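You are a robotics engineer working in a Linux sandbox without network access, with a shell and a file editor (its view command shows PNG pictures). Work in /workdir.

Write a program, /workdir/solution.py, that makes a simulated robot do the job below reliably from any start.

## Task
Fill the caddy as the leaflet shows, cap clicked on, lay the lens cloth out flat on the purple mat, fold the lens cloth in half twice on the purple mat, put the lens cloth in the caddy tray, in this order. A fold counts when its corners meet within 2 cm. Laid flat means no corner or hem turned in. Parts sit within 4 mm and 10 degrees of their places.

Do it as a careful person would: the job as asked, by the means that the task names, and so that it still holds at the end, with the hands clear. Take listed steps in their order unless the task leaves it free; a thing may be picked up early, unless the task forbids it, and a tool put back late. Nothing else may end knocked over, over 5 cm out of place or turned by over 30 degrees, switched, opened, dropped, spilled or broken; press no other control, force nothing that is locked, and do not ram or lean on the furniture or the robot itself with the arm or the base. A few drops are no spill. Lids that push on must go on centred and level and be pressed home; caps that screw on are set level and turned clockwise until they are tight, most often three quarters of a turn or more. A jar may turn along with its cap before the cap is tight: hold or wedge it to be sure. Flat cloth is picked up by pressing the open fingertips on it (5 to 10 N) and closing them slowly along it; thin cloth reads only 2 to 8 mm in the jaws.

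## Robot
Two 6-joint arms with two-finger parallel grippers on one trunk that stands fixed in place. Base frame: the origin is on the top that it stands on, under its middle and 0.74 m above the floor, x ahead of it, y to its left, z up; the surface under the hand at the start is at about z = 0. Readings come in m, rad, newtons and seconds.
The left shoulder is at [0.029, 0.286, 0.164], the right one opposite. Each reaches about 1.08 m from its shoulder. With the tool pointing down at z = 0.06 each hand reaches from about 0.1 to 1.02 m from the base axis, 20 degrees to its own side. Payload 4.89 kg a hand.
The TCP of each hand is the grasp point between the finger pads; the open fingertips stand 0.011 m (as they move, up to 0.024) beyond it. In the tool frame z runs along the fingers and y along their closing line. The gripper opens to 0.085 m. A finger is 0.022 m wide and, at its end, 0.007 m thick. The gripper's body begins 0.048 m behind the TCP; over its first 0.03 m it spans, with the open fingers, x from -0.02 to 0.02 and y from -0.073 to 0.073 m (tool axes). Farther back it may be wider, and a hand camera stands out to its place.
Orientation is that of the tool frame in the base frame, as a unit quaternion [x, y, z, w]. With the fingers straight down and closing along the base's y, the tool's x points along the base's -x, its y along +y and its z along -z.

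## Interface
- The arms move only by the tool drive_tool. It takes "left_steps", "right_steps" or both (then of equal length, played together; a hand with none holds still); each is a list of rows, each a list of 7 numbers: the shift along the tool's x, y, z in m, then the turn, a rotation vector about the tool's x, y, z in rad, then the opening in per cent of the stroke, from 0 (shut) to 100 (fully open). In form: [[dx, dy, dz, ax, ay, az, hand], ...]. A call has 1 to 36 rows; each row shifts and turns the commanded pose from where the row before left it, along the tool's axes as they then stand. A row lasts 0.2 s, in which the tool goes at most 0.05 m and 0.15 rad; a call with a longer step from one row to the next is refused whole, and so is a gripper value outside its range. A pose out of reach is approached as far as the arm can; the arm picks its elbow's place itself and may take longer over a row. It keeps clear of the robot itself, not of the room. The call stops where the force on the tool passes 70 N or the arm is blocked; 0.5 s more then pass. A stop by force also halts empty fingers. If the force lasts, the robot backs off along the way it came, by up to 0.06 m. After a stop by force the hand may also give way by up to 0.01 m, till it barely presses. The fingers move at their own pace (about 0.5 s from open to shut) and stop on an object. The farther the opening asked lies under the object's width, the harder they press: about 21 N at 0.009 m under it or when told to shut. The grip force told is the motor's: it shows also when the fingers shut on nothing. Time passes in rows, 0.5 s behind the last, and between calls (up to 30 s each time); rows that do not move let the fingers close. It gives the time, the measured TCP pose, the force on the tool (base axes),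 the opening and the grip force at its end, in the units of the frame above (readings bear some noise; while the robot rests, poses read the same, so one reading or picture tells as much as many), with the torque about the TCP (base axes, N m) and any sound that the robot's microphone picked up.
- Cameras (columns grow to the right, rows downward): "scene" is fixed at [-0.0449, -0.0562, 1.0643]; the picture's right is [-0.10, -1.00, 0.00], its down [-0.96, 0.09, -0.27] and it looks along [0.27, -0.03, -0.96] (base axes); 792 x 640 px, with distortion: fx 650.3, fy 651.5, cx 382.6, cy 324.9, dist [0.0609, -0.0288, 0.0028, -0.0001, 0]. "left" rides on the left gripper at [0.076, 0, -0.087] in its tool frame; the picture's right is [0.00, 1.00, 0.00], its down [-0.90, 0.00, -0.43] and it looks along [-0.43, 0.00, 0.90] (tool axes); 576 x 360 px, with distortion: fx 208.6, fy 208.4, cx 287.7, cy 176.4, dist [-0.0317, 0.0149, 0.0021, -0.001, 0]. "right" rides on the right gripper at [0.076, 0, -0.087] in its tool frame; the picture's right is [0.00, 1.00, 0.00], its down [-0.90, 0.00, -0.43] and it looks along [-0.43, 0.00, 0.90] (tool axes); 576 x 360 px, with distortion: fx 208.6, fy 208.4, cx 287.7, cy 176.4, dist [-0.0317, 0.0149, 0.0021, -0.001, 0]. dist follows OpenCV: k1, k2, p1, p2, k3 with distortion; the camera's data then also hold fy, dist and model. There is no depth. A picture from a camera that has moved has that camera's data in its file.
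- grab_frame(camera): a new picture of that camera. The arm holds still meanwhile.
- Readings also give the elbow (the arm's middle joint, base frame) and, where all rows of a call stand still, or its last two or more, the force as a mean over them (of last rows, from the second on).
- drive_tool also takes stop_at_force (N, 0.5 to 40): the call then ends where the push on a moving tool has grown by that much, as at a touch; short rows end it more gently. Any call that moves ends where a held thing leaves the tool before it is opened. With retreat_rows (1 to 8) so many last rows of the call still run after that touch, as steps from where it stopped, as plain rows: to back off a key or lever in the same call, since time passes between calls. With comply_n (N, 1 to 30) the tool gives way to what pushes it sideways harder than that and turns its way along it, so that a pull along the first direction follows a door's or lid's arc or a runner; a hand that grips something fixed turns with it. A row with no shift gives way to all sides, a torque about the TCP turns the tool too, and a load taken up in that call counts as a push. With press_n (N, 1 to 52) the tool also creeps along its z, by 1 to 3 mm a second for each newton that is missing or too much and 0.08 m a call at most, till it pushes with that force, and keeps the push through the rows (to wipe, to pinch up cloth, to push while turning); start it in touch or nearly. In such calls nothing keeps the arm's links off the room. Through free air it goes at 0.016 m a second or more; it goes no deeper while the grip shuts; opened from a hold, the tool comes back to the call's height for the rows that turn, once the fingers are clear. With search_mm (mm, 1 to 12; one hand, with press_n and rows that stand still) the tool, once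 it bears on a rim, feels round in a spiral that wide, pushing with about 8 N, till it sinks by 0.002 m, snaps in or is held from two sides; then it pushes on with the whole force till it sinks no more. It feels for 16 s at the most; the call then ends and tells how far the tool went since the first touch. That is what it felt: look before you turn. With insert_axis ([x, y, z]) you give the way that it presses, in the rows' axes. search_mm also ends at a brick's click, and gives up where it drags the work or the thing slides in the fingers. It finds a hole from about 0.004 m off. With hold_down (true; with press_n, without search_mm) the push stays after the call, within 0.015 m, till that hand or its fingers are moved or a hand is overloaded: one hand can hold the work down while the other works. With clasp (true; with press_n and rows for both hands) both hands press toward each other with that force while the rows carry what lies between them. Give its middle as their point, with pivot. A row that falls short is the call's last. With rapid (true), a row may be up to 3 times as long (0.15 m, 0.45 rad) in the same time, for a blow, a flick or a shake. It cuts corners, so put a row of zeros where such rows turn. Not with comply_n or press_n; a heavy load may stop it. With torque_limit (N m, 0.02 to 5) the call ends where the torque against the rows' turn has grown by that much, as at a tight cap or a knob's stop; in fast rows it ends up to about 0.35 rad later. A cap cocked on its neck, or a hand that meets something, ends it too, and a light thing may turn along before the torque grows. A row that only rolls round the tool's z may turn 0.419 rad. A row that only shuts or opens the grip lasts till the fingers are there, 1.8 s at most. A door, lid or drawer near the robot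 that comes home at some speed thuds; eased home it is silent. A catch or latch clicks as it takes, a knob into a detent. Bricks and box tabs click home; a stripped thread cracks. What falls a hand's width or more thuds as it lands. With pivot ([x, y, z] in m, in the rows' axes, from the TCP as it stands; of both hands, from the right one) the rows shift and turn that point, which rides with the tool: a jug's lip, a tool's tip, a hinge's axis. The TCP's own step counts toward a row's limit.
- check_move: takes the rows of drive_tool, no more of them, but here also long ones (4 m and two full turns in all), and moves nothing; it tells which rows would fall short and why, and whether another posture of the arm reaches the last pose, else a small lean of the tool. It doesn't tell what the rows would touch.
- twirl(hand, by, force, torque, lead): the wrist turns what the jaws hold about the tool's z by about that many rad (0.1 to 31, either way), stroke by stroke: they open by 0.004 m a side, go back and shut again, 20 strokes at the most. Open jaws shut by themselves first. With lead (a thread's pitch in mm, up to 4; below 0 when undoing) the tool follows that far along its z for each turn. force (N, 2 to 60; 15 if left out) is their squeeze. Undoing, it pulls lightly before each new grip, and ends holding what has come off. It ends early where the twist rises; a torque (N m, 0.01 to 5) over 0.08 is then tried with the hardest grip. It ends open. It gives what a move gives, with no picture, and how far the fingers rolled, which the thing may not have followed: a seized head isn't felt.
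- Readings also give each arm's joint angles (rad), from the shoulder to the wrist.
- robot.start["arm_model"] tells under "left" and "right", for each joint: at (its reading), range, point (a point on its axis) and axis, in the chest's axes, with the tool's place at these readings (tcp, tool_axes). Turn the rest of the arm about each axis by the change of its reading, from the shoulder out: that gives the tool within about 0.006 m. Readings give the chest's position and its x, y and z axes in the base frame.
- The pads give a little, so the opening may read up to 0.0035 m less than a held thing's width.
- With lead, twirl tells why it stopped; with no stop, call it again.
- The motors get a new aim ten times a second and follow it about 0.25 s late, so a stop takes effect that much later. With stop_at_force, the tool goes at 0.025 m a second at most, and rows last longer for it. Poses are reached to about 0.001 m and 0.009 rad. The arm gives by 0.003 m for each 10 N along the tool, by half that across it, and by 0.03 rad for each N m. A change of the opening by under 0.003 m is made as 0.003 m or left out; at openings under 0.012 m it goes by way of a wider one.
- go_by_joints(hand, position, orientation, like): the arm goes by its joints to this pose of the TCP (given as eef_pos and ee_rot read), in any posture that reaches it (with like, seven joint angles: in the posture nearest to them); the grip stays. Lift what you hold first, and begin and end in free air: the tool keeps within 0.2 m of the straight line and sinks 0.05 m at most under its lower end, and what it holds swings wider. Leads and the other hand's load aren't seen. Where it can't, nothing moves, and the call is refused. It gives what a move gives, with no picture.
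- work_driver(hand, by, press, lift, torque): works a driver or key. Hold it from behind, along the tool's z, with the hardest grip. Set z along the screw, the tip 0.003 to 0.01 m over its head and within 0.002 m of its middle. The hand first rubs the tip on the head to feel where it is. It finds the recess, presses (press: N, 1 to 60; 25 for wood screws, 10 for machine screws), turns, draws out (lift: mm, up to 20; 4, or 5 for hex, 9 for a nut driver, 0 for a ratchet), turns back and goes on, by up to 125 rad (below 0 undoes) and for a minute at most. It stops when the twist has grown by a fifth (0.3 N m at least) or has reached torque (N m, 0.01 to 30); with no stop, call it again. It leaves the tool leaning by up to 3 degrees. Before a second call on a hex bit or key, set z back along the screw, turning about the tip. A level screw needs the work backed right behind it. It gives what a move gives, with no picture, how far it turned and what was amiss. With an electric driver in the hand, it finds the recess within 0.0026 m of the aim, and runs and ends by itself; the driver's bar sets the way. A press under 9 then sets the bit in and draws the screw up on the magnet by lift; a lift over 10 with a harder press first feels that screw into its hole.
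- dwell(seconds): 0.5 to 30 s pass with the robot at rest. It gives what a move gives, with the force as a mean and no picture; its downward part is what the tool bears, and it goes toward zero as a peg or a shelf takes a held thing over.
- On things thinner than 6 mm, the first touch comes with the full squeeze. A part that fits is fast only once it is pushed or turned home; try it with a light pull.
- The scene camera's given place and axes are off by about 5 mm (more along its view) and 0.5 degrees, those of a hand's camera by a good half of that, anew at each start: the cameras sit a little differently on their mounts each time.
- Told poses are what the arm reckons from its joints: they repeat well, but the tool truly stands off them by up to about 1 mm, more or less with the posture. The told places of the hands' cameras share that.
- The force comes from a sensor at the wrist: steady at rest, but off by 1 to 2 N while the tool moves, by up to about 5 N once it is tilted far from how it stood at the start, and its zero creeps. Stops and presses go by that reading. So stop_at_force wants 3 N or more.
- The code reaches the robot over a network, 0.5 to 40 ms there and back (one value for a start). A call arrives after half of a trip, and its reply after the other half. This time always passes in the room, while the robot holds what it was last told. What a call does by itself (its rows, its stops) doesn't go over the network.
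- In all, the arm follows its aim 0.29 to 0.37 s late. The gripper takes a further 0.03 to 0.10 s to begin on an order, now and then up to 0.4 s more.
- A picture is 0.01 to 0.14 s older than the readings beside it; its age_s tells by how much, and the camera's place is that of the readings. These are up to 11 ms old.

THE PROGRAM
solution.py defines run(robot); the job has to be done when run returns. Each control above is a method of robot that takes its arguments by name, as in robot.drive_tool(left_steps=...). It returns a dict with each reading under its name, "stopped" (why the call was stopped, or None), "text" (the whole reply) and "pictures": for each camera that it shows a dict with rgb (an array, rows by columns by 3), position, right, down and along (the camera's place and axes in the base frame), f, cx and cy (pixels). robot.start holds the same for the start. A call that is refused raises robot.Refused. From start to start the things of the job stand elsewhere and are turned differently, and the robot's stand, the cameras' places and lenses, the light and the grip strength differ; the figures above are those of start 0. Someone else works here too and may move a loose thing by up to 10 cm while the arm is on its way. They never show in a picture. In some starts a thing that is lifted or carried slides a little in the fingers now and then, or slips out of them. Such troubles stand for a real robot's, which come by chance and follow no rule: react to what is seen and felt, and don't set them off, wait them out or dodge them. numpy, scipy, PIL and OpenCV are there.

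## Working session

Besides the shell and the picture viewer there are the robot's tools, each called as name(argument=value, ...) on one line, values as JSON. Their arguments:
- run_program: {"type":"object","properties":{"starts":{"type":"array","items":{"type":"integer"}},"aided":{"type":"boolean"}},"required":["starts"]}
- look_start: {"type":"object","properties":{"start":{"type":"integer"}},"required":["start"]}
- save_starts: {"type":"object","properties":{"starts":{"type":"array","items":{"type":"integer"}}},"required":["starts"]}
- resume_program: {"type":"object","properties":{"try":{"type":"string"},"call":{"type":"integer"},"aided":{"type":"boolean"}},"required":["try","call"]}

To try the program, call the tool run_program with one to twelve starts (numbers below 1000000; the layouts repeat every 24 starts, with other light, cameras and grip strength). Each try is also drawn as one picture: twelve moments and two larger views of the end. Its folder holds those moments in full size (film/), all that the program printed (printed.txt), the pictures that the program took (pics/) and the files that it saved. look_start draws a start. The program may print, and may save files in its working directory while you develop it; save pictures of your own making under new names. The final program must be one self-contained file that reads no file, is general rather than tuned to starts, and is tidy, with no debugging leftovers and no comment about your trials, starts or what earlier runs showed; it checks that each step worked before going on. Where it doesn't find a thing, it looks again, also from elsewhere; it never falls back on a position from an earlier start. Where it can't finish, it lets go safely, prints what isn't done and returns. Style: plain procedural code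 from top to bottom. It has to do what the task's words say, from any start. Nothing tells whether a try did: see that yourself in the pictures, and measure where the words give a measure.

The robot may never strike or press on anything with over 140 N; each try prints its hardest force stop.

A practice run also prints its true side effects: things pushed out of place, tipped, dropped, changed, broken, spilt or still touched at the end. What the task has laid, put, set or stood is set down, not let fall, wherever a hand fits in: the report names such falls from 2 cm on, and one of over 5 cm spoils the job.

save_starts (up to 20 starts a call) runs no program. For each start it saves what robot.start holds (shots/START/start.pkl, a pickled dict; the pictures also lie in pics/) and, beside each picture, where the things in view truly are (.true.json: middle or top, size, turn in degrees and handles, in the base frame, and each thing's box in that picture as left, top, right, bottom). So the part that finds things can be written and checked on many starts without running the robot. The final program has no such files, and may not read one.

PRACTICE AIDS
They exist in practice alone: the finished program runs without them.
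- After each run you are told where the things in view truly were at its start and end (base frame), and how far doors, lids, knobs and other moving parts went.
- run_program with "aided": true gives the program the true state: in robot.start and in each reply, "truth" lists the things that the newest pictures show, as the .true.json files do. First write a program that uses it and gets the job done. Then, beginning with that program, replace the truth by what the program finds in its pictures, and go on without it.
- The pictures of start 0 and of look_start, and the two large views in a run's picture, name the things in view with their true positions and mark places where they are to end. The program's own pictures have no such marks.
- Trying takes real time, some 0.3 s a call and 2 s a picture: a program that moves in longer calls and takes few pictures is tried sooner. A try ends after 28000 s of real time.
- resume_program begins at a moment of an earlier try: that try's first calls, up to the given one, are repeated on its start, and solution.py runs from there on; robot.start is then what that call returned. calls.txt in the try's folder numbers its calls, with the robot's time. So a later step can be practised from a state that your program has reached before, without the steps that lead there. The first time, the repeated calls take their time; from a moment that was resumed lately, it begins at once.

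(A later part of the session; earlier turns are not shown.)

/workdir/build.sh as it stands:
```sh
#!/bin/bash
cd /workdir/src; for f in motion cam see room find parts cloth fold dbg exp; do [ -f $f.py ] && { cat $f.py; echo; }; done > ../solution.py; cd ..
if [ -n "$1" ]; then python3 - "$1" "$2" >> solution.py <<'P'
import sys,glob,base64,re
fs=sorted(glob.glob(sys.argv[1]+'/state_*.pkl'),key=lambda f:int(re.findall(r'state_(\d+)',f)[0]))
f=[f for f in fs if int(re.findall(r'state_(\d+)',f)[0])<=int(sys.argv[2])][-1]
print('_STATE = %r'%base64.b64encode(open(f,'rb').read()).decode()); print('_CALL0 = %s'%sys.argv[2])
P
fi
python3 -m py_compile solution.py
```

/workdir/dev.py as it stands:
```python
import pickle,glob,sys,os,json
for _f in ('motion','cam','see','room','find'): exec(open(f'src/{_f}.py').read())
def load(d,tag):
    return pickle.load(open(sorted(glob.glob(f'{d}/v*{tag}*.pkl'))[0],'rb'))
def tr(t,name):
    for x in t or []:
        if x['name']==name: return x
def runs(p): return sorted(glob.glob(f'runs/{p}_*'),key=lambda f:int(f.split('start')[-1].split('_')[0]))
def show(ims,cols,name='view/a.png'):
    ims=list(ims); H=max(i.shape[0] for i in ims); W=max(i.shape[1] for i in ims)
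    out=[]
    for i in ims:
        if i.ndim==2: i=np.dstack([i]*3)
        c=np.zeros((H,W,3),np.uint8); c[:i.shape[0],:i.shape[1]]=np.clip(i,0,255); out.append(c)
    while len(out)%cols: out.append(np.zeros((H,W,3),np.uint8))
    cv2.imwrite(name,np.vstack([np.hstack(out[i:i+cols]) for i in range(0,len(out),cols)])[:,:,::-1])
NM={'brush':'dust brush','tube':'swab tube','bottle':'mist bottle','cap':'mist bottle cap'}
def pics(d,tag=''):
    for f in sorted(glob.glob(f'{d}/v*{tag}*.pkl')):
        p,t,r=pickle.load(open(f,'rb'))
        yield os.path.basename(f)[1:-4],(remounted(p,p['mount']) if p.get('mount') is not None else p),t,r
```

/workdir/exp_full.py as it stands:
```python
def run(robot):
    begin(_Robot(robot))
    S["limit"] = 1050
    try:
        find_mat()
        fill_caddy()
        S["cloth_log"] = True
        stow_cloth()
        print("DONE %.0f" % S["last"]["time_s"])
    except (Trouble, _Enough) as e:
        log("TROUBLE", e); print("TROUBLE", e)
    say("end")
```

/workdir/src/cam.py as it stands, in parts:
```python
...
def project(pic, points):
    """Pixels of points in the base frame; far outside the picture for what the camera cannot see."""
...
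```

```bash
cd /workdir && cat src/cloth.py
```

```text
# ---------------------------------------------------------------- seeing the cloth

SIDE_SEEN = 0.266       # between neighbouring corners of the flat cloth's outline, which rounds them a little
DIAGONAL_SEEN = 0.376
FLAT_AREA = 0.0725
STEP = 0.002            # spacing of the points of an outline


def cloth_outline(pic, z=0.004):
    """The cloth's outline in plan, anticlockwise and evenly spaced, or None."""
    grid = plan_grid(on_mat(-0.08, 0.0), (0.42, 0.5), 0.001)
    mask = largest(from_above(pic, cv2.GaussianBlur(yellow(pic), (0, 0), 0.7), grid, z) > 0.5)
    if mask.sum() < 2000:
        return None
    line = ndimage.gaussian_filter1d(outline_of(mask, grid), 1.5, axis=0, mode="wrap")
    line = line if area_of(line) > 0 else line[::-1]
    run = np.append(0, np.cumsum(np.linalg.norm(np.diff(line, axis=0, append=line[:1]), axis=1)))
    even = np.arange(0, run[-1], STEP)
    return np.stack([np.interp(even, run[:-1], line[:, k], period=run[-1]) for k in (0, 1)], -1)


def area_of(line):
    following = np.roll(line, -1, 0)
    return float(np.sum(line[:, 0] * following[:, 1] - line[:, 1] * following[:, 0]) / 2)


def tips_of(line):
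    """The outline's convex corners: their indices and inner angles."""
    back, ahead = (np.roll(line, k * 15, 0) - np.roll(line, k * 3, 0) for k in (1, -1))
    angle = (np.arctan2(back[:, 1], back[:, 0]) - np.arctan2(ahead[:, 1], ahead[:, 0])) % (2 * np.pi)
    a, b = np.roll(line, 10, 0) - line, np.roll(line, -10, 0) - line
    sharp = (np.arctan2(a[:, 1], a[:, 0]) - np.arctan2(b[:, 1], b[:, 0])) % (2 * np.pi)
    peaks = np.flatnonzero((sharp == ndimage.minimum_filter1d(sharp, 21, mode="wrap")) & (sharp < 2.6))
    return {i: angle[i] for i in peaks}


def corners_of(line):
    """The corners of a box-like outline: near right, far right, far left, near left."""
    turn = wrap(4 * np.radians(cv2.minAreaRect(line.astype(np.float32))[2])) / 4
    return np.array([line[np.argmax(line @ way(turn + k))] for k in np.radians([-135, -45, 45, 135])])


def inside(line, points):
    contour = line.astype(np.float32)
    return np.array([cv2.pointPolygonTest(contour, (float(x), float(y)), False) > 0 for x, y in points])


def crossing(line, a, b):
    """Where the straight line from a to b meets the outline at its two ends."""
    u = unit(b - a)
    s = (line[np.abs((line - a) @ across(u)) < 0.015] - a) @ u
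    return [a + u * np.median(s[half]) for half in (s < np.mean(s), s >= np.mean(s))]


def spans_of(line, corners, shares):
    """The outline's widths from the side between the first two corners to the opposite one, at these shares of its length."""
    first, second, third, fourth = corners
    return [dist(*crossing(line, first + t * (second - first), fourth + t * (third - fourth))) for t in shares]


def stand_by(hand):
    return pose([*on_mat(0.08, 0.38 * SIDE[hand]), 0.3], -1.57 if hand == "left" else 0.0)


def raised(hand, z):
    return at_height(here(hand), max(z, here(hand)[2]))


def view_from(stand):
    """A picture by the right hand, the left one standing by; arms that hinder each other part sideways first."""
    for _ in range(3):
        drive({"left": [raised("left", 0.16), stand_by("left"), stand_by("left")],
               "right": [raised("right", 0.16), at_height(stand, max(0.16, stand[2])), stand]}, grip=STROKE)
        if dist(here("right")[:3], stand[:3]) < 0.02:
            break
        for h in HANDS:
            q = here(h)
            go(h, pose(q[:3] + at(0.03 * unit(q[:2] - here(OTHER[h])[:2]) + [0.0, 0.05 * SIDE[h]], 0.02), q[3]))
    return look("right")


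def view_cloth():
    """The cloth's outline as seen from above the mat."""
    S["tag"] = "view_cloth"
    S["above"] = view_from(pose([*on_mat(-0.01, 0.0), 0.36], 0.0))
    line = cloth_outline(S["above"])
    debug_view(line)
    return line


def find_heap():
    """The cloth's outline from close above it, wherever on the table it lies."""
    park("left")
    for dx, dy, z, heading in ((-0.1, 0.17, 0.25, 2.3), (0.0, 0.0, 0.36, 0.0), (0.1, 0.25, 0.36, 0.0), (0.1, -0.25, 0.36, 0.0)):
        travel("right", pose([*on_mat(dx, dy), z], heading), 0.2, grip=STROKE)
        line = cloth_outline(look("right"), 0.012)
        if line is None:
            continue
        for heading in (2.6, 1.6, 0.0):
            above = pose([*(line.mean(0) + [0.06, -0.01] if heading else line.mean(0) + [0.03, 0.0]), 0.2], heading)
            if not shortfall({"right": route_to("right", above, 0.2)}):
                travel("right", above, 0.2)
                closer = cloth_outline(look("right"), 0.012)
                return line if closer is None else closer
        return line
    raise Trouble("the lens cloth was not found")


# ---------------------------------------------------------------- holding the cloth

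TOUCH = 0.026           # height of the TCP when the shut fingertips touch the mat
PINCH = 0.04            # opening from which the fingers gather a ridge of cloth


def has_cloth(hand):
    return width(hand) > 0.0008


def clears(q, opening):
    """Whether the hand at this pose clears the caddy's rim and the parts."""
    fingers = placed(q[[0, 1, 3]], list(product((-0.015, 0.015), np.linspace(-1, 1, 9) * (opening / 2 + 0.016))))
    return hand_clearance(q, opening) > 0.006 and not np.any(within(S["caddy"], CADDY_SIZE, fingers) & ~over_tray(fingers))


def has_room(q, opening):
    """Whether the hand at this pose is clear, with its camera over the mat."""
    return clears(q, opening) and over_mat(q[:2] - 0.1 * way(q[3]), -0.05)


def approach(goals):
    return {h: [raised(h, 0.14), at_height(q, 0.14), q] for h, q in goals.items()}


def come_over(goals, opening):
    drive({h: route[:2] for h, route in approach(goals).items()}, grip=opening)


def press_down(hands, newtons=6):
    """Let the fingertips sink till they bear on what is under them."""
    for _ in range(3):
        still(hands, {h: [S["grip"][h]] * 4 for h in hands}, press_n=newtons)
        if all(force(h)[2] > newtons / 2 for h in hands):
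            return


def pinch(goals, opening=PINCH, tries=3):
    """Press the open fingertips on the cloth and shut them; a hand that stays empty tries again, wider."""
    for _ in range(tries):
        hands = list(goals)
        drive({h: [at_height(q, q[2] + 0.03), at_height(q, q[2] + 0.004)] for h, q in goals.items()}, grip=opening)
        press_down(hands)
        still(hands, [0.0] * 2, press_n=6)
        drive({h: [shifted(h, [0, 0, 0.02])] for h in hands}, hold=1)
        say("pinch")
        goals = {h: q for h, q in goals.items() if not has_cloth(h)}
        if not goals:
            return True
        opening += 0.008
    return False


def release(hands):
    """Open the fingers and rise."""
    still(hands, [0.03] * 2)
    drive({h: [shifted(h, [0, 0, 0.008])] for h in hands})
    drive({h: [shifted(h, [0, 0, 0.03]), at_height(here(h), 0.14)] for h in hands}, grip=0.04)


def move_pair(*stands, **options):
    """Lead both hands through the stands; if the cloth leaves one of them, they still go on to the last."""
    reply = drive({h: [stand[h] for stand in stands] for h in HANDS}, **options)
    if "left the tool" in (reply["stopped"] or "") and "stop_at_force" not in options:
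        reply = drive({h: [stands[-1][h]] for h in HANDS}, **options)
    return reply


def lift_off():
    move_pair({h: shifted(h, [0, 0, 0.008]) for h in HANDS}, {h: shifted(h, [0, 0, 0.05]) for h in HANDS})


def play(tracks, openings, **options):
    """Lead the hands through their poses, one to a row, while the fingers follow the openings."""
    S["grip"].update({h: openings[-1] for h in tracks})
    return note(S["robot"].drive_tool(**{h + "_steps": rows_between(h, t, openings) for h, t in tracks.items()}, **options))


def on_fingertip(point, heading, inward, lean, opening, offset):
    """The pose, fingers leaning inward, that has this point at the fingertips, offset inward from their middle."""
    q = pose(point, heading, lean * inward)
    q[:3] -= offset * np.append(np.cos(lean) * inward, np.sin(lean)) + (0.024 - 1.5 * opening ** 2) * axes_of(q)[:, 2]
    return q


def on_outer_finger(point, heading, inward, lean, opening):
    return on_fingertip(point, heading, inward, lean, opening, -opening / 2 - 0.007)


def good_footing(line, xy, heading, opening):
    """Whether both fingertips come down on the cloth, and on one level: the mat's edge is a step."""
    marks = [placed(np.array([*xy, heading]), [[s, side * (opening / 2 + t)] for s in (-0.009, -0.003, 0.003, 0.009) for t in (0.0, 0.005)])
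             for side in (-1, 1)]
    return (all(inside(line, mark).mean() >= 0.6 for mark in marks)
            and all(len({over_mat(mark, margin).any() for mark in marks}) == 1 for margin in (-0.003, 0.003)))


def beside_tip(line, tip, sense):
    """A pinch on the edge that leaves this tip in the given sense, as near to the tip as there is footing."""
    for run in range(14, 40, 2):
        a, b = (line[(tip + sense * k) % len(line)] for k in (run - 11, run + 13))
        inward = sense * across(unit(b - a))
        for depth in (0.007, 0.012):
            spot = (a + b) / 2 + depth * inward
            if good_footing(line, spot, angle_of(inward), PINCH):
                return pose([*spot, TOUCH], angle_of(-inward))
    return None


def flipped(q, half_turns):
    return q + np.array([0, 0, 0, np.pi * half_turns, 0, 0])


def missed_before(xy):
    return sum(dist(xy, spot) < 0.015 for spot in S["missed"])


# ---------------------------------------------------------------- laying the cloth flat

def draw_tail(pinches):
    """Take the cloth at the first of these pinches that the hand can reach, let it hang, and draw it out over the mat."""
    for q in pinches:
        if abs(roll_of("right", q)) < ROLL_RANGE - 0.1 and clears(q, PINCH) and not shortfall({"right": route_to("right", q, 0.14)}):
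            break
    else:
        return False
    travel("right", at_height(q, 0.14), grip=PINCH)
    if not pinch({"right": q}, tries=2):
        S["missed"].append(q[:2])
        release(["right"])
        return False
    go("right", at_height(here("right"), 0.44))
    go("right", pose([*on_mat(0.0, 0.24), 0.44], 0.0), hold=2)
    go("right", pose([*on_mat(-0.03, -0.13), TOUCH + 0.008], 0.0), step=0.035)
    release(["right"])
    travel("left", stand_by("left"), 0.3)
    S["trail"], S["missed"] = np.array([0.0, 1.0]), []
    return True


def draw_out():
    """Draw the heap out by a pinch beside one of its tips or, failing that, near its middle."""
    for _ in range(6):
        line = find_heap()
        pinches = [(angle, beside_tip(line, tip, sense)) for tip, angle in tips_of(line).items() for sense in (1, -1)]
        pinches += [(6.0, pose([*(line.mean(0) + 0.02 * way(heading)), TOUCH], heading)) for heading in np.arange(4) * np.pi / 4]
        options = [(angle - 8 * q[0] + 3 * missed_before(q[:2]), flipped(q, k)) for angle, q in pinches if q is not None for k in (0, 1)]
        if draw_tail(q for _, q in sorted(options, key=lambda option: option[0])):
            return
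    raise Trouble("the lens cloth could not be picked up")


def unfold():
    """Open the folded cloth by drawing it out by the corner of its top layer alone."""
    line = view_cloth()
    park("left")
    if line is None or not draw_tail([pose([*(corners_of(line)[2] - [0.036, 0.046]), TOUCH + 0.004], 0.0)]):
        draw_out()


def edge_options(line):
    """Pairs of the outline's tips, best first: the more they look like the ends of one hem, the better."""
    tips, options = tips_of(line), []
    for i, first in tips.items():
        for j, second in tips.items():
            length = dist(line[i], line[j])
            arc = np.roll(line, -i, 0)[:(j - i) % len(line) + 1]
            if not 0.17 < length < 0.31 or len(arc) * STEP > 1.6 * length:
                continue
            bulge = np.abs((arc - line[i]) @ across(unit(line[i] - line[j]))).max()
            behind = sorted((line @ S["trail"]).max() - line[[i, j]] @ S["trail"])
            options.append((abs(SIDE_SEEN - length) / 0.02 + bulge / 0.012 + (abs(first - 1.57) + abs(second - 1.57)) / 0.5
                            + behind[0] / 0.015 + behind[1] / 0.15, i, j))
    return sorted(options)


def plan_spread(line):
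    """Pinches for both hands at the ends of an edge, and the sense in which to lay the cloth; or None."""
    plans = []
    for cost, i, j in edge_options(line)[:6]:
        ends = [beside_tip(line, i, 1), beside_tip(line, j, -1)]
        if any(q is None for q in ends) or dist(ends[0][:2], ends[1][:2]) < 0.14:
            continue
        for order, sense in ((ends, -1), (ends[::-1], 1)):
            turn = wrap(angle_of(order[0][:2] - order[1][:2]) - np.pi / 2)
            for flips in ((0, 0), (0, 1), (1, 0), (1, 1)):
                goals = {h: flipped(q, k) for h, q, k in zip(HANDS, order, flips)}
                laid = {h: pose([*on_mat(0.12 * sense, 0.02 + 0.11 * SIDE[h]), TOUCH], q[3] - turn) for h, q in goals.items()}
                roll = max(max(abs(roll_of(h, q) - t * turn) for t in (0, 1)) for h, q in goals.items())
                if (abs(turn) < 1.9 and roll < ROLL_RANGE - 0.15 and wrist_gap(goals) > ARM_GAP
                        and all(clears(q, PINCH) for q in [*goals.values(), *laid.values()])):
                    plans.append((cost + 0.3 * (abs(turn) + sum(flips) + sense) + 3 * sum(missed_before(q[:2]) for q in ends)
                                  + sum(not has_room(q, PINCH) for q in [*goals.values(), *laid.values()]), goals, sense))
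    for cost, goals, sense in sorted(plans, key=lambda plan: plan[0])[:16]:
        if not shortfall(approach(goals)):
            log("plan %.1f" % cost, sense)
            return goals, sense
    return None


def stroke_apart():
    """Open the fingers on the mat so that the outer ones stroke the held corners out flat."""
    press_down(HANDS, 3)
    openings = [0.012, 0.012, *np.linspace(0.016, 0.056, 11), *[0.056] * 4]
    strokes = [0.012, 0.013, *np.linspace(0.018, 0.062, 11), *np.linspace(0.065, 0.074, 4)]
    tracks = {}
    for h in HANDS:
        q, inward = here(h), -SIDE[h] * way(S["mat"][2] + np.pi / 2)
        tracks[h] = [on_outer_finger(at(q[:2] - stroke * inward, q[2] - 0.024), q[3], inward, 0.0, opening)
                     for stroke, opening in zip(strokes, openings)]
    play(tracks, openings[:1] + openings[:-1], press_n=6)
    say("stroked")
    lift_off()


def spread(goals, sense):
    """Lift the cloth by the ends of an edge, draw it taut, and lay it down trailing over the mat."""
    come_over(goals, PINCH)
    if not pinch(goals):
        S["missed"] += [q[:2] for h, q in goals.items() if not has_cloth(h)]
        drive({h: [shifted(h, [0, 0, -0.015])] for h in HANDS})
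        return release(HANDS)
    a, b = here("left")[:2], here("right")[:2]
    span, turn = dist(a, b), wrap(angle_of(a - b) - np.pi / 2)
    headings = {h: here(h)[3] - turn for h in HANDS}

    def stand(middle, z, span, turn=S["mat"][2]):
        return {h: pose([*(middle + SIDE[h] * span / 2 * way(np.pi / 2 + turn)), z], headings[h] + turn) for h in HANDS}

    start, over = on_mat(-0.16 * sense, 0.02), ((a + b) / 2 + on_mat(0.0, 0.02)) / 2
    move_pair(stand(over, 0.2, span, turn * 0.8), stand((over + start) / 2, 0.33, span - 0.005, turn * 0.4),
              stand(start, 0.33, span - 0.01), hold=2)
    say("taut", move_pair(stand(start, 0.33, 0.4), step=0.004, stop_at_force=3.0))
    span = dist(here("left")[:2], here("right")[:2]) - 0.007 if all(has_cloth(h) for h in HANDS) else 0.2
    y = max(0.015, span / 2 - 0.11)
    end = on_mat(0.11 * sense, y)
    move_pair(stand(start, 0.33, span))
    move_pair(stand(start, 0.28, span), stand(on_mat(0.06 * sense, y), 0.075, span), stand(end, 0.055, span), step=0.025)
    move_pair(stand(end, 0.047, span), stand(end, TOUCH + 0.003, max(span - 0.02, 0.14)), step=0.008)
    stroke_apart()
    S["trail"], S["missed"] = np.array([-sense, 0.0]), []


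def draw_along(goals, shifts, newtons, step):
    """Press the fingertips on the cloth and draw them along it; tells whether the arms reach."""
    ends = {h: q + np.pad(shifts[h], (0, 4)) for h, q in goals.items()}
    if (min(wrist_gap(goals), wrist_gap(ends)) < ARM_GAP or not all(clears(q, 0.03) for q in [*goals.values(), *ends.values()])
            or shortfall({h: route + [ends[h]] for h, route in approach(goals).items()})):
        return False
    come_over(goals, 0.03)
    move_pair({h: at_height(q, q[2] + 0.003) for h, q in goals.items()})
    press_down(HANDS, newtons)
    move_pair({h: shifted(h, [*shifts[h], 0.0]) for h in HANDS}, step=step, press_n=newtons)
    lift_off()
    say("drawn")
    return True


def leaning_on(spot, heading, toward, lean):
    """The pose, fingers leaning toward that side, at which the lower corners of their tips touch the spot."""
    return pose([*(spot + (0.011 * np.cos(lean) - 0.023 * np.sin(lean)) * toward), TOUCH + 0.002], heading, lean * toward)


def slides_for(line, length, earlier):
    """Ways to slide the cloth along the mat, best first: the direction, the two leading corners and their shifts."""
    c, slides = corners_of(line), []
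    for k, limit in enumerate((0.15, 0.157, 0.17, 0.157)):
        ahead = way(S["mat"][2] + (k - 1) * np.pi / 2)
        first, second = np.roll(c, -k, 0)[:2]
        middle = (first + second) / 2
        aside = (middle - on_mat(0.0, 0.01)) @ across(ahead)
        room = min(length, limit - (middle - S["mat"][:2]) @ ahead)
        middle = middle + room * ahead + (np.clip(aside, -0.018, 0.018) - aside) * across(ahead)
        shifts = [middle - 0.139 * across(ahead) - first, middle + 0.139 * across(ahead) - second]
        spans = spans_of(line, np.roll(c, -k, 0), (0.15, 0.5, 0.85))
        if room > 0.012 and max(np.linalg.norm(shifts, axis=1)) < 0.13:
            repeats = sum(abs(ahead @ trail) for trail in earlier[-3:])
            slides.append((np.mean(spans) + min(spans) - 0.3 * room + 0.004 * repeats, ahead, [first, second], shifts))
    return [slide[1:] for slide in sorted(slides, key=lambda slide: slide[0])]


def smooth(line, earlier):
    """Slide the cloth by two corners while drawing them apart, which unrolls its hems and irons out its ridges."""
    length = 0.028 if area_of(line) > 0.945 * FLAT_AREA else 0.07
    for ahead, corners, shifts in slides_for(line, length, earlier):
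        heading = angle_of(across(ahead))
        heading += np.pi * (way(heading) @ [1.0, -1.0] < 0)
        outward = [-across(ahead), across(ahead)]
        for lean, ends in product((0.25, 0.12, 0.0), ((0, 1), (1, 0))):
            goals = {h: leaning_on(corners[k] - 0.027 * ahead - 0.02 * outward[k], heading, outward[k], lean) for h, k in zip(HANDS, ends)}
            if goals["left"][1] > goals["right"][1] - 0.1 and draw_along(goals, {h: shifts[k] for h, k in zip(HANDS, ends)}, 5, 0.01):
                log("smooth", np.round(ahead), lean, ends, np.round(1000 * np.array(shifts)).ravel())
                S["trail"] = -ahead
                return True
    return False


def lacks_of(c):
    """By how much each pair of corners lies closer together than on the flat cloth."""
    return [(DIAGONAL_SEEN if j == i + 2 else SIDE_SEEN) - dist(c[i], c[j]) for i in range(4) for j in range(i + 1, 4)]


def bluntness(line, corner):
    """How far the outline stays from the point where the two hems at this corner would meet."""
    i = np.argmin(np.linalg.norm(line - corner, axis=1))
    hems = [line[(i + sense * np.arange(9, 26)) % len(line)] for sense in (1, -1)]
    normals = [np.linalg.svd(hem - hem.mean(0))[2][1] for hem in hems]
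    point = np.linalg.lstsq(normals, [n @ hem.mean(0) for n, hem in zip(normals, hems)], rcond=None)[0]
    return np.linalg.norm(line - point, axis=1).min()


def lies_flat(line):
    c = corners_of(line)
    return (area_of(line) > 0.99 * FLAT_AREA and max(lacks_of(c)) < 0.007 and over_mat(c).all()
            and max(bluntness(line, corner) for corner in c) < 0.01)


def far_corner_heights(line):
    """How high the tips of the two far corners stand, from their shift between the view from above and a slanting one."""
    S["tag"] = "far"
    pic = view_from(pose([*on_mat(-0.02, 0.02), 0.17], 0.0, (0.55, 0.0)))
    slanted, c, heights = cloth_outline(pic), corners_of(line), []
    for k in (1, 2):
        tip = slanted[np.argmax(slanted @ (c[k] - c[k - 2]))]
        slants = [(c[k] - p["position"][:2]) / p["position"][2] for p in (S["above"], pic)]
        change = slants[1] - slants[0]
        heights.append(0.004 + (tip - c[k]) @ change / (change @ change))
    say("far"); log("HEIGHTS", np.round(1000 * np.array(heights), 1))
    return np.array(heights)


def gains(shortages):
    """Whether smoothing is still worth while, by the share of the area that was missing after each stroke."""
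    return shortages[-1] < 0.26 and len(shortages) < 12 and (len(shortages) < 5 or shortages[-1] < max(0.03, 0.75 * shortages[-5]))


def lay_flat():
    """Spread and smooth the cloth till its outline is the whole square and its far corners lie down; gives that outline."""
    shortages, trails, idle, bearable = [], [], 0, 0.0115
    for _ in range(80):
        line = view_cloth()
        if line is None or over_mat(line).mean() < 0.4 or idle > 2:
            draw_out()
            shortages, trails, idle = [], [], 0
            continue
        debug_time()
        shortages.append(1.0 - area_of(line) / FLAT_AREA)
        if lies_flat(line):
            heights = far_corner_heights(line)
            if heights.max() < bearable:
                return line
            bearable += 0.002
            S["trail"] = np.array([0.0, np.sign(heights[1] - heights[0])])      # take it up by the side with the curled corner
        elif gains(shortages) and smooth(line, trails):
            trails.append(S["trail"])
            continue
        plan = plan_spread(line)
        if plan:
            spread(*plan)
        shortages, trails, idle = [], [], 3 if not plan else idle + 1 if S["missed"] else 0
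    raise Trouble("the lens cloth could not be laid flat")
```

```bash
cd /workdir && cat src/fold.py; cat st.py
```

```text
# ---------------------------------------------------------------- folding

HALF = 0.137            # width of the cloth folded evenly, as it is seen from its open edge
STRIP = 0.009           # the lower layer is left this much longer, so that it can be pinched


def view_edge(spot, inward):
    """A slanting picture of the cloth's edge at this spot, from outside."""
    S["tag"] = S.get("tag") or "view_edge"
    return view_from(pose([*(spot + 0.045 * inward), 0.1], angle_of(inward), 0.3 * inward))


def hem_inset(pic, spot, inward):
    """How far inside the edge at this spot an upper layer's hem casts its line of shadow, or None."""
    depths, run = np.arange(-0.012, 0.06, 0.0005), np.arange(-0.024, 0.025, 0.002)
    r, g, _ = channels(pic, 0.5)
    mask, darkest, inset = yellow(pic), 0.08, None
    for slope in np.arange(-0.2, 0.21, 0.05):
        grid = spot + (depths[:, None, None] + slope * run[:, None]) * inward + run[:, None] * across(inward)
        light = np.log(from_above(pic, r + g, grid, 0.004) + 1).mean(1)
        cloth = from_above(pic, mask, grid, 0.004).mean(1) > 0.5
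        shadow = (ndimage.grey_closing(light, 11) - light) * (np.cumsum(cloth) > 4)
        if shadow.max() > darkest:
            darkest, inset = shadow.max(), depths[shadow.argmax()] - depths[cloth.argmax()]
    return inset


def carry_and_lay(crease, drag):
    """Lift the cloth by its fold line, and lay it down briskly, which keeps its layers taut, the line at that place."""
    held = {h: here(h) for h in HANDS}
    a, b = (q[:2] for q in held.values())
    turn = wrap(2 * (angle_of(across(drag)) - angle_of(a - b))) / 2
    spin = np.array([0, 0, turn])

    def stand(back, z):
        return {h: pose([*(crease - back * drag + placed(spin, q[:2] - (a + b) / 2)), z], q[3] + turn, placed(spin, q[4:]))
                for h, q in held.items()}

    move_pair({h: at_height(q, 0.17) for h, q in held.items()}, stand(0.22, 0.17), step=0.02, hold=2)
    say("hang")
    move_pair(stand(0.18, 0.15), stand(0.03, 0.05), stand(0.0, TOUCH + 0.006), step=0.049)
    say("laid")
    release(HANDS)
    S["trail"] = -drag


def fold_on(goals, opening, crease, drag):
    """Pinch both ends of a fold line and fold the cloth on it; tells whether both hands got hold."""
    come_over(goals, opening)
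    if not pinch(goals, opening, 2):
        drive({h: [shifted(h, [0, 0, -0.015])] for h in HANDS})
        release(HANDS)
        return False
    say("held")
    carry_and_lay(crease, drag)
    return True


def first_fold(line):
    """Fold the flat cloth on the line between the middles of its side hems, the crease toward the robot."""
    c = corners_of(line)
    ends = dict(zip(("right", "left"), crossing(line, (c[0] + c[1]) / 2, (c[2] + c[3]) / 2)))
    u = unit(ends["left"] - ends["right"])
    goals = {h: pose([*(ends[h] - SIDE[h] * 0.011 * u), TOUCH], angle_of(-u)) for h in HANDS}
    return fold_on(goals, 0.036, on_mat(-0.075, 0.02), way(S["mat"][2] + np.pi))


def set_strip():
    """Slide the upper layer till an even strip of the lower one shows at the open edge; gives the outline, or None."""
    inward = way(S["mat"][2] + np.pi)
    edge = on_mat(0.055, 0.02)
    for _ in range(6):
        pic = view_edge(edge, inward)
        line = cloth_outline(pic)
        if line is None:
            return None
        c = corners_of(line)
        if not (0.25 < dist(c[1], c[2]) < 0.3 and 0.033 < area_of(line) < 0.046):
            return None
        edge, inward = (c[1] + c[2]) / 2, across(unit(c[2] - c[1]))
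        sections = [crossing(line, spot, spot + inward) for spot in (edge + side * 0.075 * across(inward) for side in (1, -1))]
        strips = [hem_inset(pic, hem, inward) or (0.0 if dist(hem, crease) < HALF + 0.006 else 2 * (HALF - dist(hem, crease)))
                  for hem, crease in sections]
        log("strips", np.round(1000 * np.array(strips), 1), "widths", [round(1000 * dist(*s), 1) for s in sections]); say("strip")
        if abs(np.mean(strips) - STRIP) < 0.002 and abs(strips[0] - strips[1]) < 0.005:
            return line
        pulls = np.clip(STRIP - np.array(strips), -0.025, 0.025)
        spots = [crease - 0.04 * inward if np.mean(pulls) > 0 else hem + (strip + 0.025) * inward
                 for (hem, crease), strip in zip(sections, strips)]
        goals = {h: pose([*spot, TOUCH + 0.002], angle_of(-inward)) for h, spot in zip(("right", "left"), spots)}
        if not draw_along(goals, {h: pull * inward for h, pull in zip(goals, pulls)}, 3, 0.004):
            return None
    return None


def second_fold(line):
    """Fold the doubled cloth across, held by its crease and by the lower layer's strip; the new crease toward the caddy."""
    above = view_cloth()
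    if above is None:
        return False
    c = corners_of(above)
    inward = across(unit(c[2] - c[1]))
    spine = [np.mean(crossing(above, spot, spot + across(inward)), axis=0)
             for spot in (c[1] + c[2]) / 2 + np.arange(0.02, 0.12, 0.015)[:, None] * inward]
    hem, crease = crossing(line, np.mean(spine[:4], axis=0), np.mean(spine[3:], axis=0))
    log("spine", np.round(1000 * np.array(spine)[:, 1], 1), np.round(1000 * hem, 1), np.round(1000 * crease, 1))
    inward = unit(crease - hem)
    goals = {"left": leaning_on(hem, angle_of(inward), inward, 0.45),
             "right": leaning_on(crease - 0.01 * inward, angle_of(-inward), -inward, 0.2)}
    travel("right", at_height(goals["right"], 0.14), 0.14)
    return fold_on(goals, 0.036, on_mat(-0.02, -0.06), way(S["mat"][2] - np.pi / 2))


def quartered(line, slack):
    """Whether the outline is a quarter of the flat cloth, as it is only when the layers cover each other."""
    c = corners_of(line)
    spans = [span for k in (0, 1) for span in spans_of(line, np.roll(c, -k, 0), (0.2, 0.8))]
    log("spans", np.round(1000 * np.array(spans)))
    return 0.122 - slack < min(spans) and max(spans) < 0.1435 + slack


def folded_well(slack):
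    """The outline of the cloth if its corners meet, judged by its size and by the top layer's hems; else None."""
    view_cloth()
    say("quarter"); log("SPREAD %.1f" % spread_of())
    line = cloth_outline(S["above"], 0.007)
    if line is None or not quartered(line, slack):
        return None
    corner, back, right = corners_of(line)[2], way(S["mat"][2] + np.pi), way(S["mat"][2] - np.pi / 2)
    for inward, along, most in ((back, right, 0.0147), (right, back, 0.012)):
        spot = corner + 0.028 * along
        S["tag"] = "side"
        inset = hem_inset(view_edge(spot, inward), spot, inward)
        log("inset", inset)
        if inset is not None and inset > most + slack:
            return None
    return line


# ---------------------------------------------------------------- into the tray

def scooping(edge, inward, heading, depth, opening, z=0.0025):
    """The pose, fingers leaning inward, that has the outer one's tip this far under the cloth's edge."""
    return on_outer_finger(at(edge + depth * inward, z), heading, inward, 0.7, opening)


def scoop(hand, crease):
    """Slip one finger under the folded cloth's crease and shut the other on it, so that all layers are held."""
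    travel(hand, scooping(*crease, -0.013, 0.02, 0.006), 0.12, grip=0.02)
    go(hand, scooping(*crease, -0.012, 0.02), scooping(*crease, 0.014, 0.02), step=0.006)
    openings = [0.02, 0.016, 0.012, 0.012]
    play({hand: [scooping(*crease, 0.014, opening) for opening in openings[1:]]}, openings[:-1])
    go(hand, scooping(*crease, 0.014, 0.006), grip=0.0, hold=1)
    go(hand, shifted(hand, [0, 0, 0.02]), hold=1)
    say("gripped")
    return has_cloth(hand)


def into_tray(line):
    """Draw the folded cloth by its last crease over the caddy's rim and into the tray; gives the hand that did, or None."""
    if not find_caddy(S["above"], 0.25):
        search_caddy()
    c = corners_of(line)
    edge, far = crossing(line, (c[0] + c[1]) / 2, (c[2] + c[3]) / 2)
    inward = unit(far - edge)
    for hand, flip in (("right", 0), ("right", 1), ("left", 1), ("left", 0)):
        crease = (edge, inward, angle_of(-across(inward)) + np.pi * flip)
        route = [pose([*(edge - 0.02 * inward), 0.06], crease[2])]
        route += [pose([*placed(S["caddy"], TRAY + [0.0, y]), z], S["caddy"][2] + np.pi * flip)
                  for y, z in ((0.11, 0.075), (-0.05, 0.065), (-0.058, TOUCH + 0.008))]
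        park(OTHER[hand])
        if not shortfall({hand: route_to(hand, scooping(*crease, -0.02, 0.02), 0.12) + route}):
            break
    else:
        raise Trouble("the caddy tray is out of reach")
    gripped = scoop(hand, crease)
    if gripped:
        go(hand, *route, step=0.012)
    release([hand])
    return hand if gripped else None


def in_tray(hand, slack):
    """Whether all of the cloth lies in the caddy's tray, still folded."""
    travel(hand, pose([*placed(S["caddy"], [0.03, 0.0]), 0.2], S["caddy"][2]), 0.2, grip=STROKE)
    S["tag"] = "in_tray"
    pic = look(hand)
    find_caddy(pic, 0.25)
    line = cloth_outline(pic, 0.012)
    say("tray"); log("SPREAD %.1f" % spread_of())
    return line is not None and over_tray(line, -0.003).all() and quartered(line, slack + 0.01)


def fold_and_stow(slack):
    """One attempt, from the cloth drawn out on the mat; tells whether it ended folded in the tray."""
    if not first_fold(lay_flat()):
        return False
    if (line := set_strip()) is not None and second_fold(line):
        for _ in range(3):
            if (line := folded_well(slack)) is None:
                break
            if hand := into_tray(line):
                if in_tray(hand, slack):
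                    return True
                draw_out()
                return False
    unfold()
    return False


def stow_cloth():
    """Lay the cloth flat, fold it twice and put it in the tray; a fold that comes out badly is begun anew."""
    draw_out()
    if not any(fold_and_stow(0.001 * max(0, attempt - 2)) for attempt in range(12)):
        raise Trouble("the lens cloth could not be folded and put in the tray")
import sys,glob,re
for d in sorted(glob.glob(f'runs/{sys.argv[1]}_*'),key=lambda f:int(f.split('start')[-1].split('_')[0])):
    out=[]; t=0
    for l in open(d+'/log.txt'):
        m=re.search(r' t=(\d+)',l); t=m[1] if m else t
        if l.startswith('sits cap'): out.append(f'cap@{t}')
        elif l.startswith('   area'): out.append(l.split()[1][1:4] if l.split()[1][0]=='0' else l.split()[1][:4])
        elif l.startswith('[taut'): out.append('|')
        elif l.startswith('smooth'): out.append({'[0.-1.]':'v','[-0.1.]':'^','[1.0.]':'>','[-1.-0.]':'<','[-1.0.]':'<','[0.1.]':'^','[-0.-1.]':'v','[1.-0.]':'>'}[l[7:l.index(']')+1].replace(' ','')]+{'0.25':'','0.12':"'",'0.0':'"'}[l[l.index(']')+1:].split()[0]])
        elif l.startswith('[held'): out.append(f'FOLD@{t}')
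        elif l.startswith('strips'): out.append('s'+re.sub(r'\s+',',',re.search(r'\[\s*(.*?)\s*\]',l)[1]).join('()'))
        elif l.startswith('SPREAD'): out.append('<'+l.split()[1]+'>')
        elif l.startswith('[gripped'): out.append('TRAY')
        elif 'STOP' in l and '70' in l[:120] and 'force' in l: out.append('!70')
        elif l.startswith('TROUBLE'): out.append(l.strip())
    print(d.split('start')[-1]+':',' '.join(out),f'end@{t}')
```

```bash
cd /workdir && cp exp_full.py src/exp.py && ./build.sh && cat > /tmp/v.py <<'E'
exec(open('dev.py').read())
ims=[]
for d in runs('061'):
    for n,p,t,r in pics(d,'near_'):
        name=n.split('_')[-1]; x=tr(t,NM[name])
        if x is None: print(d,n,'none'); continue
        c=np.array(x['centre']); uv=project(p,c).astype(int)
        im=cv2.copyMakeBorder(p['rgb'],100,100,100,100,cv2.BORDER_CONSTANT)[uv[1]+20:uv[1]+180,uv[0]+20:uv[0]+180]
        im=cv2.resize(im,None,fx=1.5,fy=1.5,interpolation=cv2.INTER_CUBIC)
        cv2.putText(im,f"{d[-2:]} {name} t{x.get('tilt',0):.0f}",(2,12),0,0.45,(255,255,0),1)
        ims.append(im)
show(ims,6); print(len(ims))
E
python3 /tmp/v.py; cat runs/061_*/printed.txt | cut -c1-200
```

```text
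30
tube dropped at [ 0.46 -0.28] lies [ 0.458 -0.275  0.056] {'size': [0.023, 0.023, 0.072], 'yaw': 13.0, 'tilt': 0, 'foot_top_z': [0.02, 0.092]}
bottle dropped at [0.42 0.08] lies [0.385 0.027 0.017] {'size': [0.03, 0.03, 0.099], 'yaw': -35.0, 'tilt': 90, 'foot_top_z': [-0.002, 0.036]}
cap dropped at [ 0.49 -0.08] lies [ 0.52  -0.323  0.012] {'size': [0.023, 0.023, 0.025], 'yaw': -4.0, 'tilt': 90, 'foot_top_z': [-0.005, 0.028]}
tube dropped at [0.38 0.07] lies [0.361 0.094 0.013] {'size': [0.023, 0.023, 0.072], 'yaw': -136.0, 'tilt': 89, 'foot_top_z': [-0.001, 0.028]}
bottle dropped at [0.54 0.06] lies [0.539 0.065 0.052] {'size': [0.03, 0.03, 0.099], 'yaw': 103.0, 'tilt': 0, 'foot_top_z': [0.002, 0.101]}
cap dropped at [ 0.41 -0.13] lies [ 0.407 -0.126  0.015] {'size': [0.023, 0.023, 0.025], 'yaw': -21.0, 'tilt': 0, 'foot_top_z': [0.002, 0.027]}
tube dropped at [ 0.43 -0.2 ] lies [ 0.433 -0.195  0.056] {'size': [0.023, 0.023, 0.072], 'yaw': -30.0, 'tilt': 0, 'foot_top_z': [0.02, 0.092]}
bottle dropped at [ 0.37 -0.03] lies [ 0.385 -0.069  0.017] {'size': [0.03, 0.03, 0.099], 'yaw': 23.0, 'tilt': 90, 'foot_top_z': [-0.004, 0.038]}
cap dropped at [0.37 0.07] lies [0.366 0.072 0.015] {'size': [0.023, 0.023, 0.025], 'yaw': 139.0, 'tilt': 0, 'foot_top_z': [0.002, 0.027]}
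tube dropped at [ 0.46 -0.1 ] lies [ 0.464 -0.077  0.013] {'size': [0.023, 0.023, 0.072], 'yaw': -4.0, 'tilt': 89, 'foot_top_z': [-0.002, 0.029]}
bottle dropped at [0.29 0.14] lies [0.336 0.104 0.017] {'size': [0.03, 0.03, 0.099], 'yaw': 55.0, 'tilt': 90, 'foot_top_z': [-0.004, 0.038]}
cap dropped at [ 0.31 -0.03] lies [ 0.304 -0.044  0.015] {'size': [0.023, 0.023, 0.025], 'yaw': -170.0, 'tilt': 0, 'foot_top_z': [0.002, 0.027]}
tube dropped at [ 0.4  -0.13] lies [ 0.386 -0.089  0.013] {'size': [0.023, 0.023, 0.072], 'yaw': -167.0, 'tilt': 89, 'foot_top_z': [-0.003, 0.03]}
bottle dropped at [ 0.35 -0.15] lies [ 0.346 -0.154  0.052] {'size': [0.03, 0.03, 0.099], 'yaw': -23.0, 'tilt': 0, 'foot_top_z': [0.002, 0.101]}
cap dropped at [0.43 0.08] lies [0.427 0.079 0.015] {'size': [0.023, 0.023, 0.025], 'yaw': 33.0, 'tilt': 0, 'foot_top_z': [0.002, 0.027]}
```

View /workdir/view/a.png

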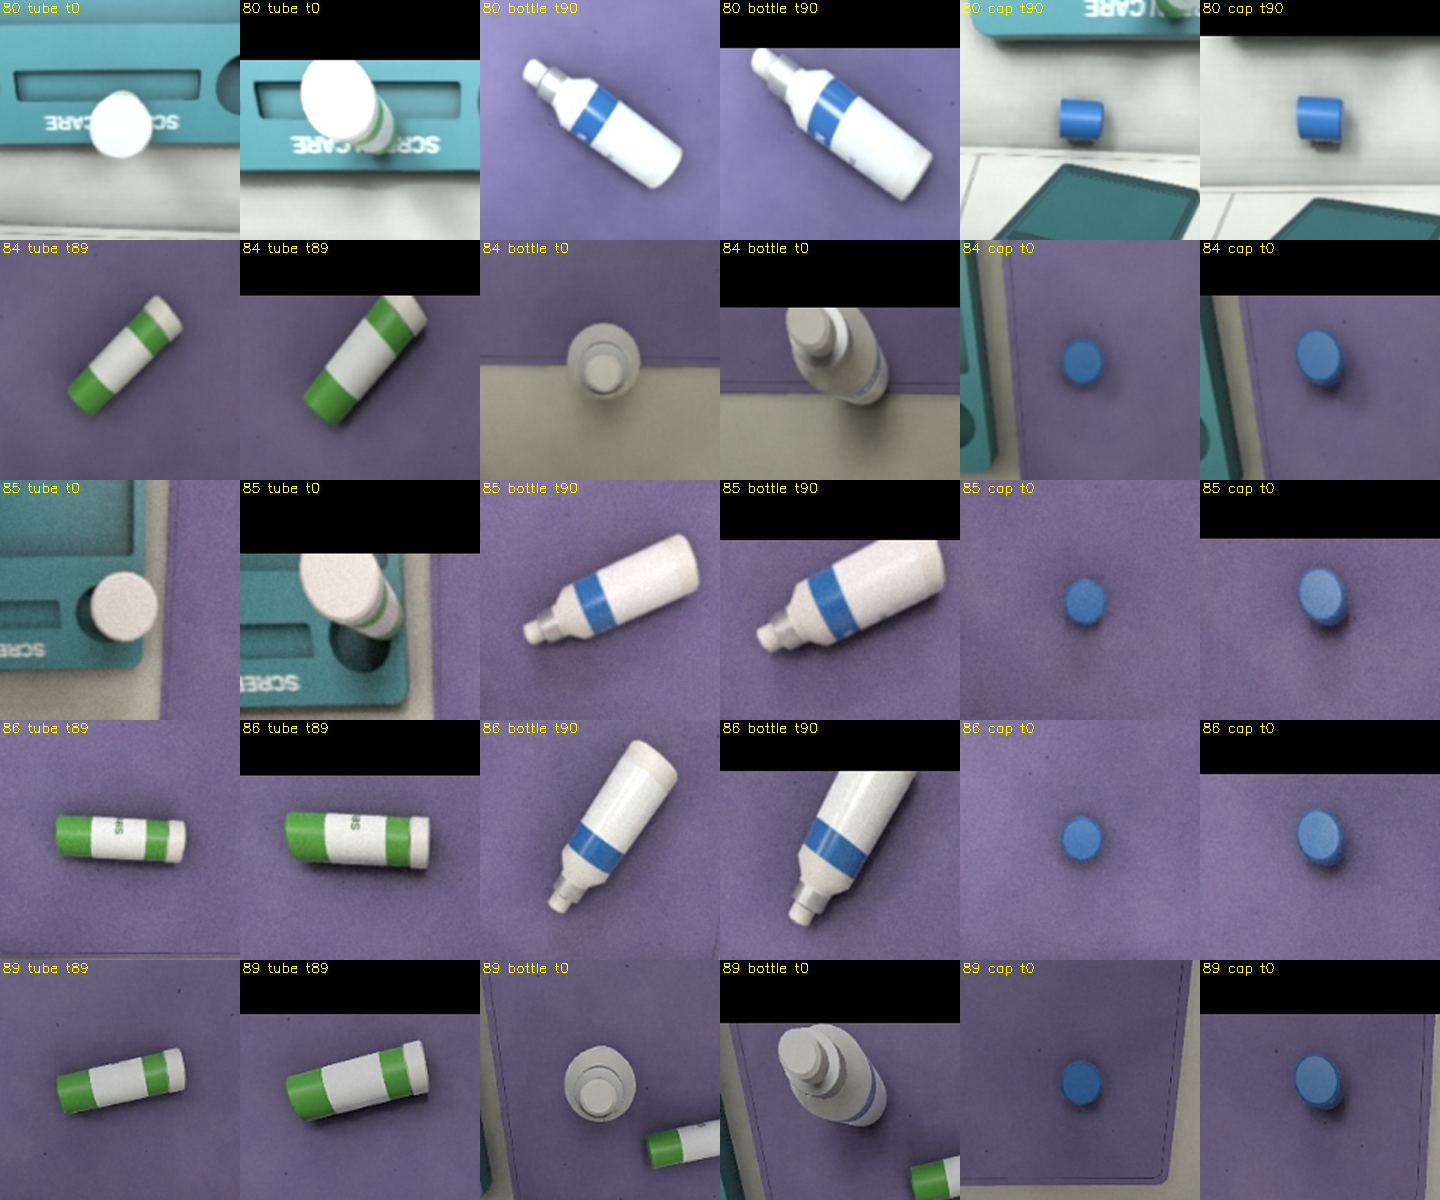

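```bash
cd /workdir && grep -l "left the tool" runs/*/log.txt | while read f; do awk -v F=$f '/sits cap/{c=1} /left the tool/{ if(!c) print F": "prev" || "$0 } {if ($0 ~ /^\[/) prev=substr($0,1,60)}' $f; done | cut -c1-260 | grep -v "runs/0[0-2]" | head -20; for d in runs/051_start83 runs/037_start48; do echo $d; grep -n -B8 -A4 "left the tool" $d/log.txt | head -30 | cut -c1-170; done
```

```text
runs/030_start13/log.txt: [view] #196 t=370/459 l 462 388 300 h-1.6 w85.3 | r 371 9 36 ||   #201 t=386 STOP stopped in row 2 (right hand): the held thing left the tool; the commanded pose is now the measured one []
runs/033_start0/log.txt: [view] #105 t=204/1149 l 411 340 300 h-1.6 w85.1 | r 320 -41 ||   #111 t=218 STOP stopped in row 2 (right hand): the held thing left the tool; the commanded pose is now the measured one []
runs/033_start15/log.txt: [hang] #220 t=435/1998 l 421 18 171 h-3.1 w1.6 | r 299 20 17 ||   #221 t=440 STOP stopped in row 17 (left hand): the held thing left the tool; the commanded pose is now the measured one []
runs/033_start21/log.txt: [view] #32 t=59/252 l 459 392 300 h-1.6 w85.1 | r 369 11 360 ||   #38 t=72 STOP stopped in row 2 (left hand): the held thing left the tool; the commanded pose is now the measured one []
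runs/033_start22/log.txt: [laid] #42 t=81/424 l 456 63 30 h-0.2 w2.0 | r 457 -112 31 h ||   #47 t=88 STOP stopped in row 1 (right hand): the held thing left the tool; the commanded pose is now the measured one []
runs/033_start23/log.txt: [pinch] #39 t=78/356 l 356 33 46 h0.3 w2.0 | r 354 -145 46 h ||   #43 t=87 STOP stopped in row 2 (right hand): the held thing left the tool; the commanded pose is now the measured one []
runs/033_start23/log.txt: [view] #239 t=435/1907 l 460 340 300 h-1.6 w85.3 | r 371 -41 ||   #245 t=447 STOP stopped in row 2 (left hand): the held thing left the tool; the commanded pose is now the measured one []
runs/033_start4/log.txt: [pinch] #220 t=458/2009 l 455 88 45 h0.2 w1.7 | r 457 -103 4 || [taut] #222 t=463/2031 l 168 93 329 h0.2 w1.7 | r 171 -135 331 h-0.2 w0.0 stopped in row 7 (right hand): the held thing left the tool; the comma C 187 98 283, 108 140 84, 
runs/033_start7/log.txt: [view] #263 t=498/1889 l 459 391 300 h-1.6 w84.6 | r 371 11  ||   #269 t=512 STOP stopped in row 2 (left hand): the held thing left the tool; the commanded pose is now the measured one []
runs/033_start8/log.txt: [view] #33 t=62/246 l 459 390 300 h-1.6 w85.3 | r 368 10 360 ||   #39 t=78 STOP stopped in row 2 (left hand): the held thing left the tool; the commanded pose is now the measured one []
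runs/035_start0/log.txt: [view] #77 t=139/759 l 411 340 301 h-1.6 w85.1 | r 321 -39 3 ||   #83 t=153 STOP stopped in row 2 (left hand): the held thing left the tool; the commanded pose is now the measured one []
runs/035_start0/log.txt: [stroked] #252 t=458/2343 l 205 75 20 h-3.3 w55.3 | r 205 -1 ||   #253 t=459 STOP stopped in row 2 (right hand): the held thing left the tool; the commanded pose is now the measured one []
runs/035_start0/log.txt: [view] #275 t=501/2633 l 411 339 301 h-1.6 w84.7 | r 320 -40 ||   #282 t=518 STOP stopped in row 1 (right hand): the held thing left the tool; the commanded pose is now the measured one []
runs/035_start13/log.txt: [stroked] #50 t=85/435 l 507 124 21 h0.0 w53.6 | r 506 -77 2 ||   #51 t=86 STOP stopped in row 2 (left hand): the held thing left the tool; the commanded pose is now the measured one []
runs/035_start13/log.txt: [stroked] #71 t=117/667 l 256 106 22 h-3.2 w53.3 | r 257 -57 ||   #72 t=118 STOP stopped in row 2 (left hand): the held thing left the tool; the commanded pose is now the measured one []
runs/035_start13/log.txt: [view] #95 t=160/863 l 463 389 300 h-1.6 w85.3 | r 372 9 360 ||   #101 t=173 STOP stopped in row 2 (left hand): the held thing left the tool; the commanded pose is now the measured one []
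runs/035_start13/log.txt: [stroked] #116 t=198/1007 l 256 132 20 h-3.1 w53.6 | r 256 - ||   #117 t=200 STOP stopped in row 2 (right hand): the held thing left the tool; the commanded pose is now the measured one []
runs/035_start13/log.txt: [view] #120 t=206/1023 l 463 388 300 h-1.6 w84.8 | r 372 7 3 ||   #125 t=214 STOP stopped in row 3 (right hand): the held thing left the tool; the commanded pose is now the measured one []
runs/035_start15/log.txt: [view] #113 t=212/1003 l 461 288 301 h-1.6 w85.2 | r 370 -90 ||   #119 t=226 STOP stopped in row 2 (right hand): the held thing left the tool; the commanded pose is now the measured one []
runs/035_start15/log.txt: [stroked] #179 t=331/1515 l 506 32 20 h-0.1 w55.2 | r 505 -1 ||   #180 t=332 STOP stopped in row 2 (right hand): the held thing left the tool; the commanded pose is now the measured one []
runs/051_start83
1-caddy [ 0.3482 -0.2851 -0.0069] 0.97 1.00
2-[surveyed] #18 t=26/35 r 261 109 250 h1.7 w85.1  
3-part brush survey err [ 1.9 -4.3] close err along -1.1 across -2.7 yaw -1.0
4-clearance 0.015 cloth 0.00
5-[shut] #24 t=34/45 r 466 352 28 h-0.1 w13.1  
6-part brush survey err [-1.4 -1.6] close err along -1.3 across -1.7 yaw 1.0
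7-caddy [ 0.3395 -0.2849 -0.0037] 0.93 0.62
8-slide [-0.01051532  0.          3.14159265]
9:  #28 t=41 STOP stopped in row 4 (right hand): the held thing left the tool; the commanded pose is now the measured one ['heard: thud']
10-part brush [0.45558578 0.35239609 3.05369986] None
11-  check: right hand would fall short: row 3 (row 3: joint 3 at its end (1 is at the shoulder); short by 0.024 m and 0.489 rad; no clear posture reaches the las
12-[pinch] #70 t=94/143 r 92 216 46 h-0.9 w3.2  
13-  check: right hand would fall short: row 3 (row 3: joint 3 at its end (1 is at the shoulder); short by 0.024 m and 0.489 rad; no clear posture reaches the las
runs/037_start48
26-slide [ 0.00062996  0.         -0.        ]
27-[down] #61 t=89/104 r 394 -257 75 h0.0 w29.5  
28-caddy [ 0.3003 -0.3332  0.0025] 0.41 1.00
29-sits bottle [-0.5  0.3]
30-part cap survey err [-0.6 -1. ] close err along 0.2 across -0.7 
31-clearance 0.015 cloth 0.00
32-[shut] #71 t=100/115 r 372 200 29 h0.8 w22.7  
33-part cap survey err [0.7 0.7] close err along 0.4 across -0.5 
34:  #73 t=102 STOP stopped in row 5 (right hand): the held thing left the tool; the commanded pose is now the measured one []
35-part cap survey err [71.7 47.7] close err along -1.0 across -0.4 
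36-part cap survey err [-0.4 -1. ] close err along -1.0 across -1.4 
37-clearance 0.015 cloth 0.00
38-[shut] #84 t=110/126 r 301 150 28 h1.1 w25.2  
```

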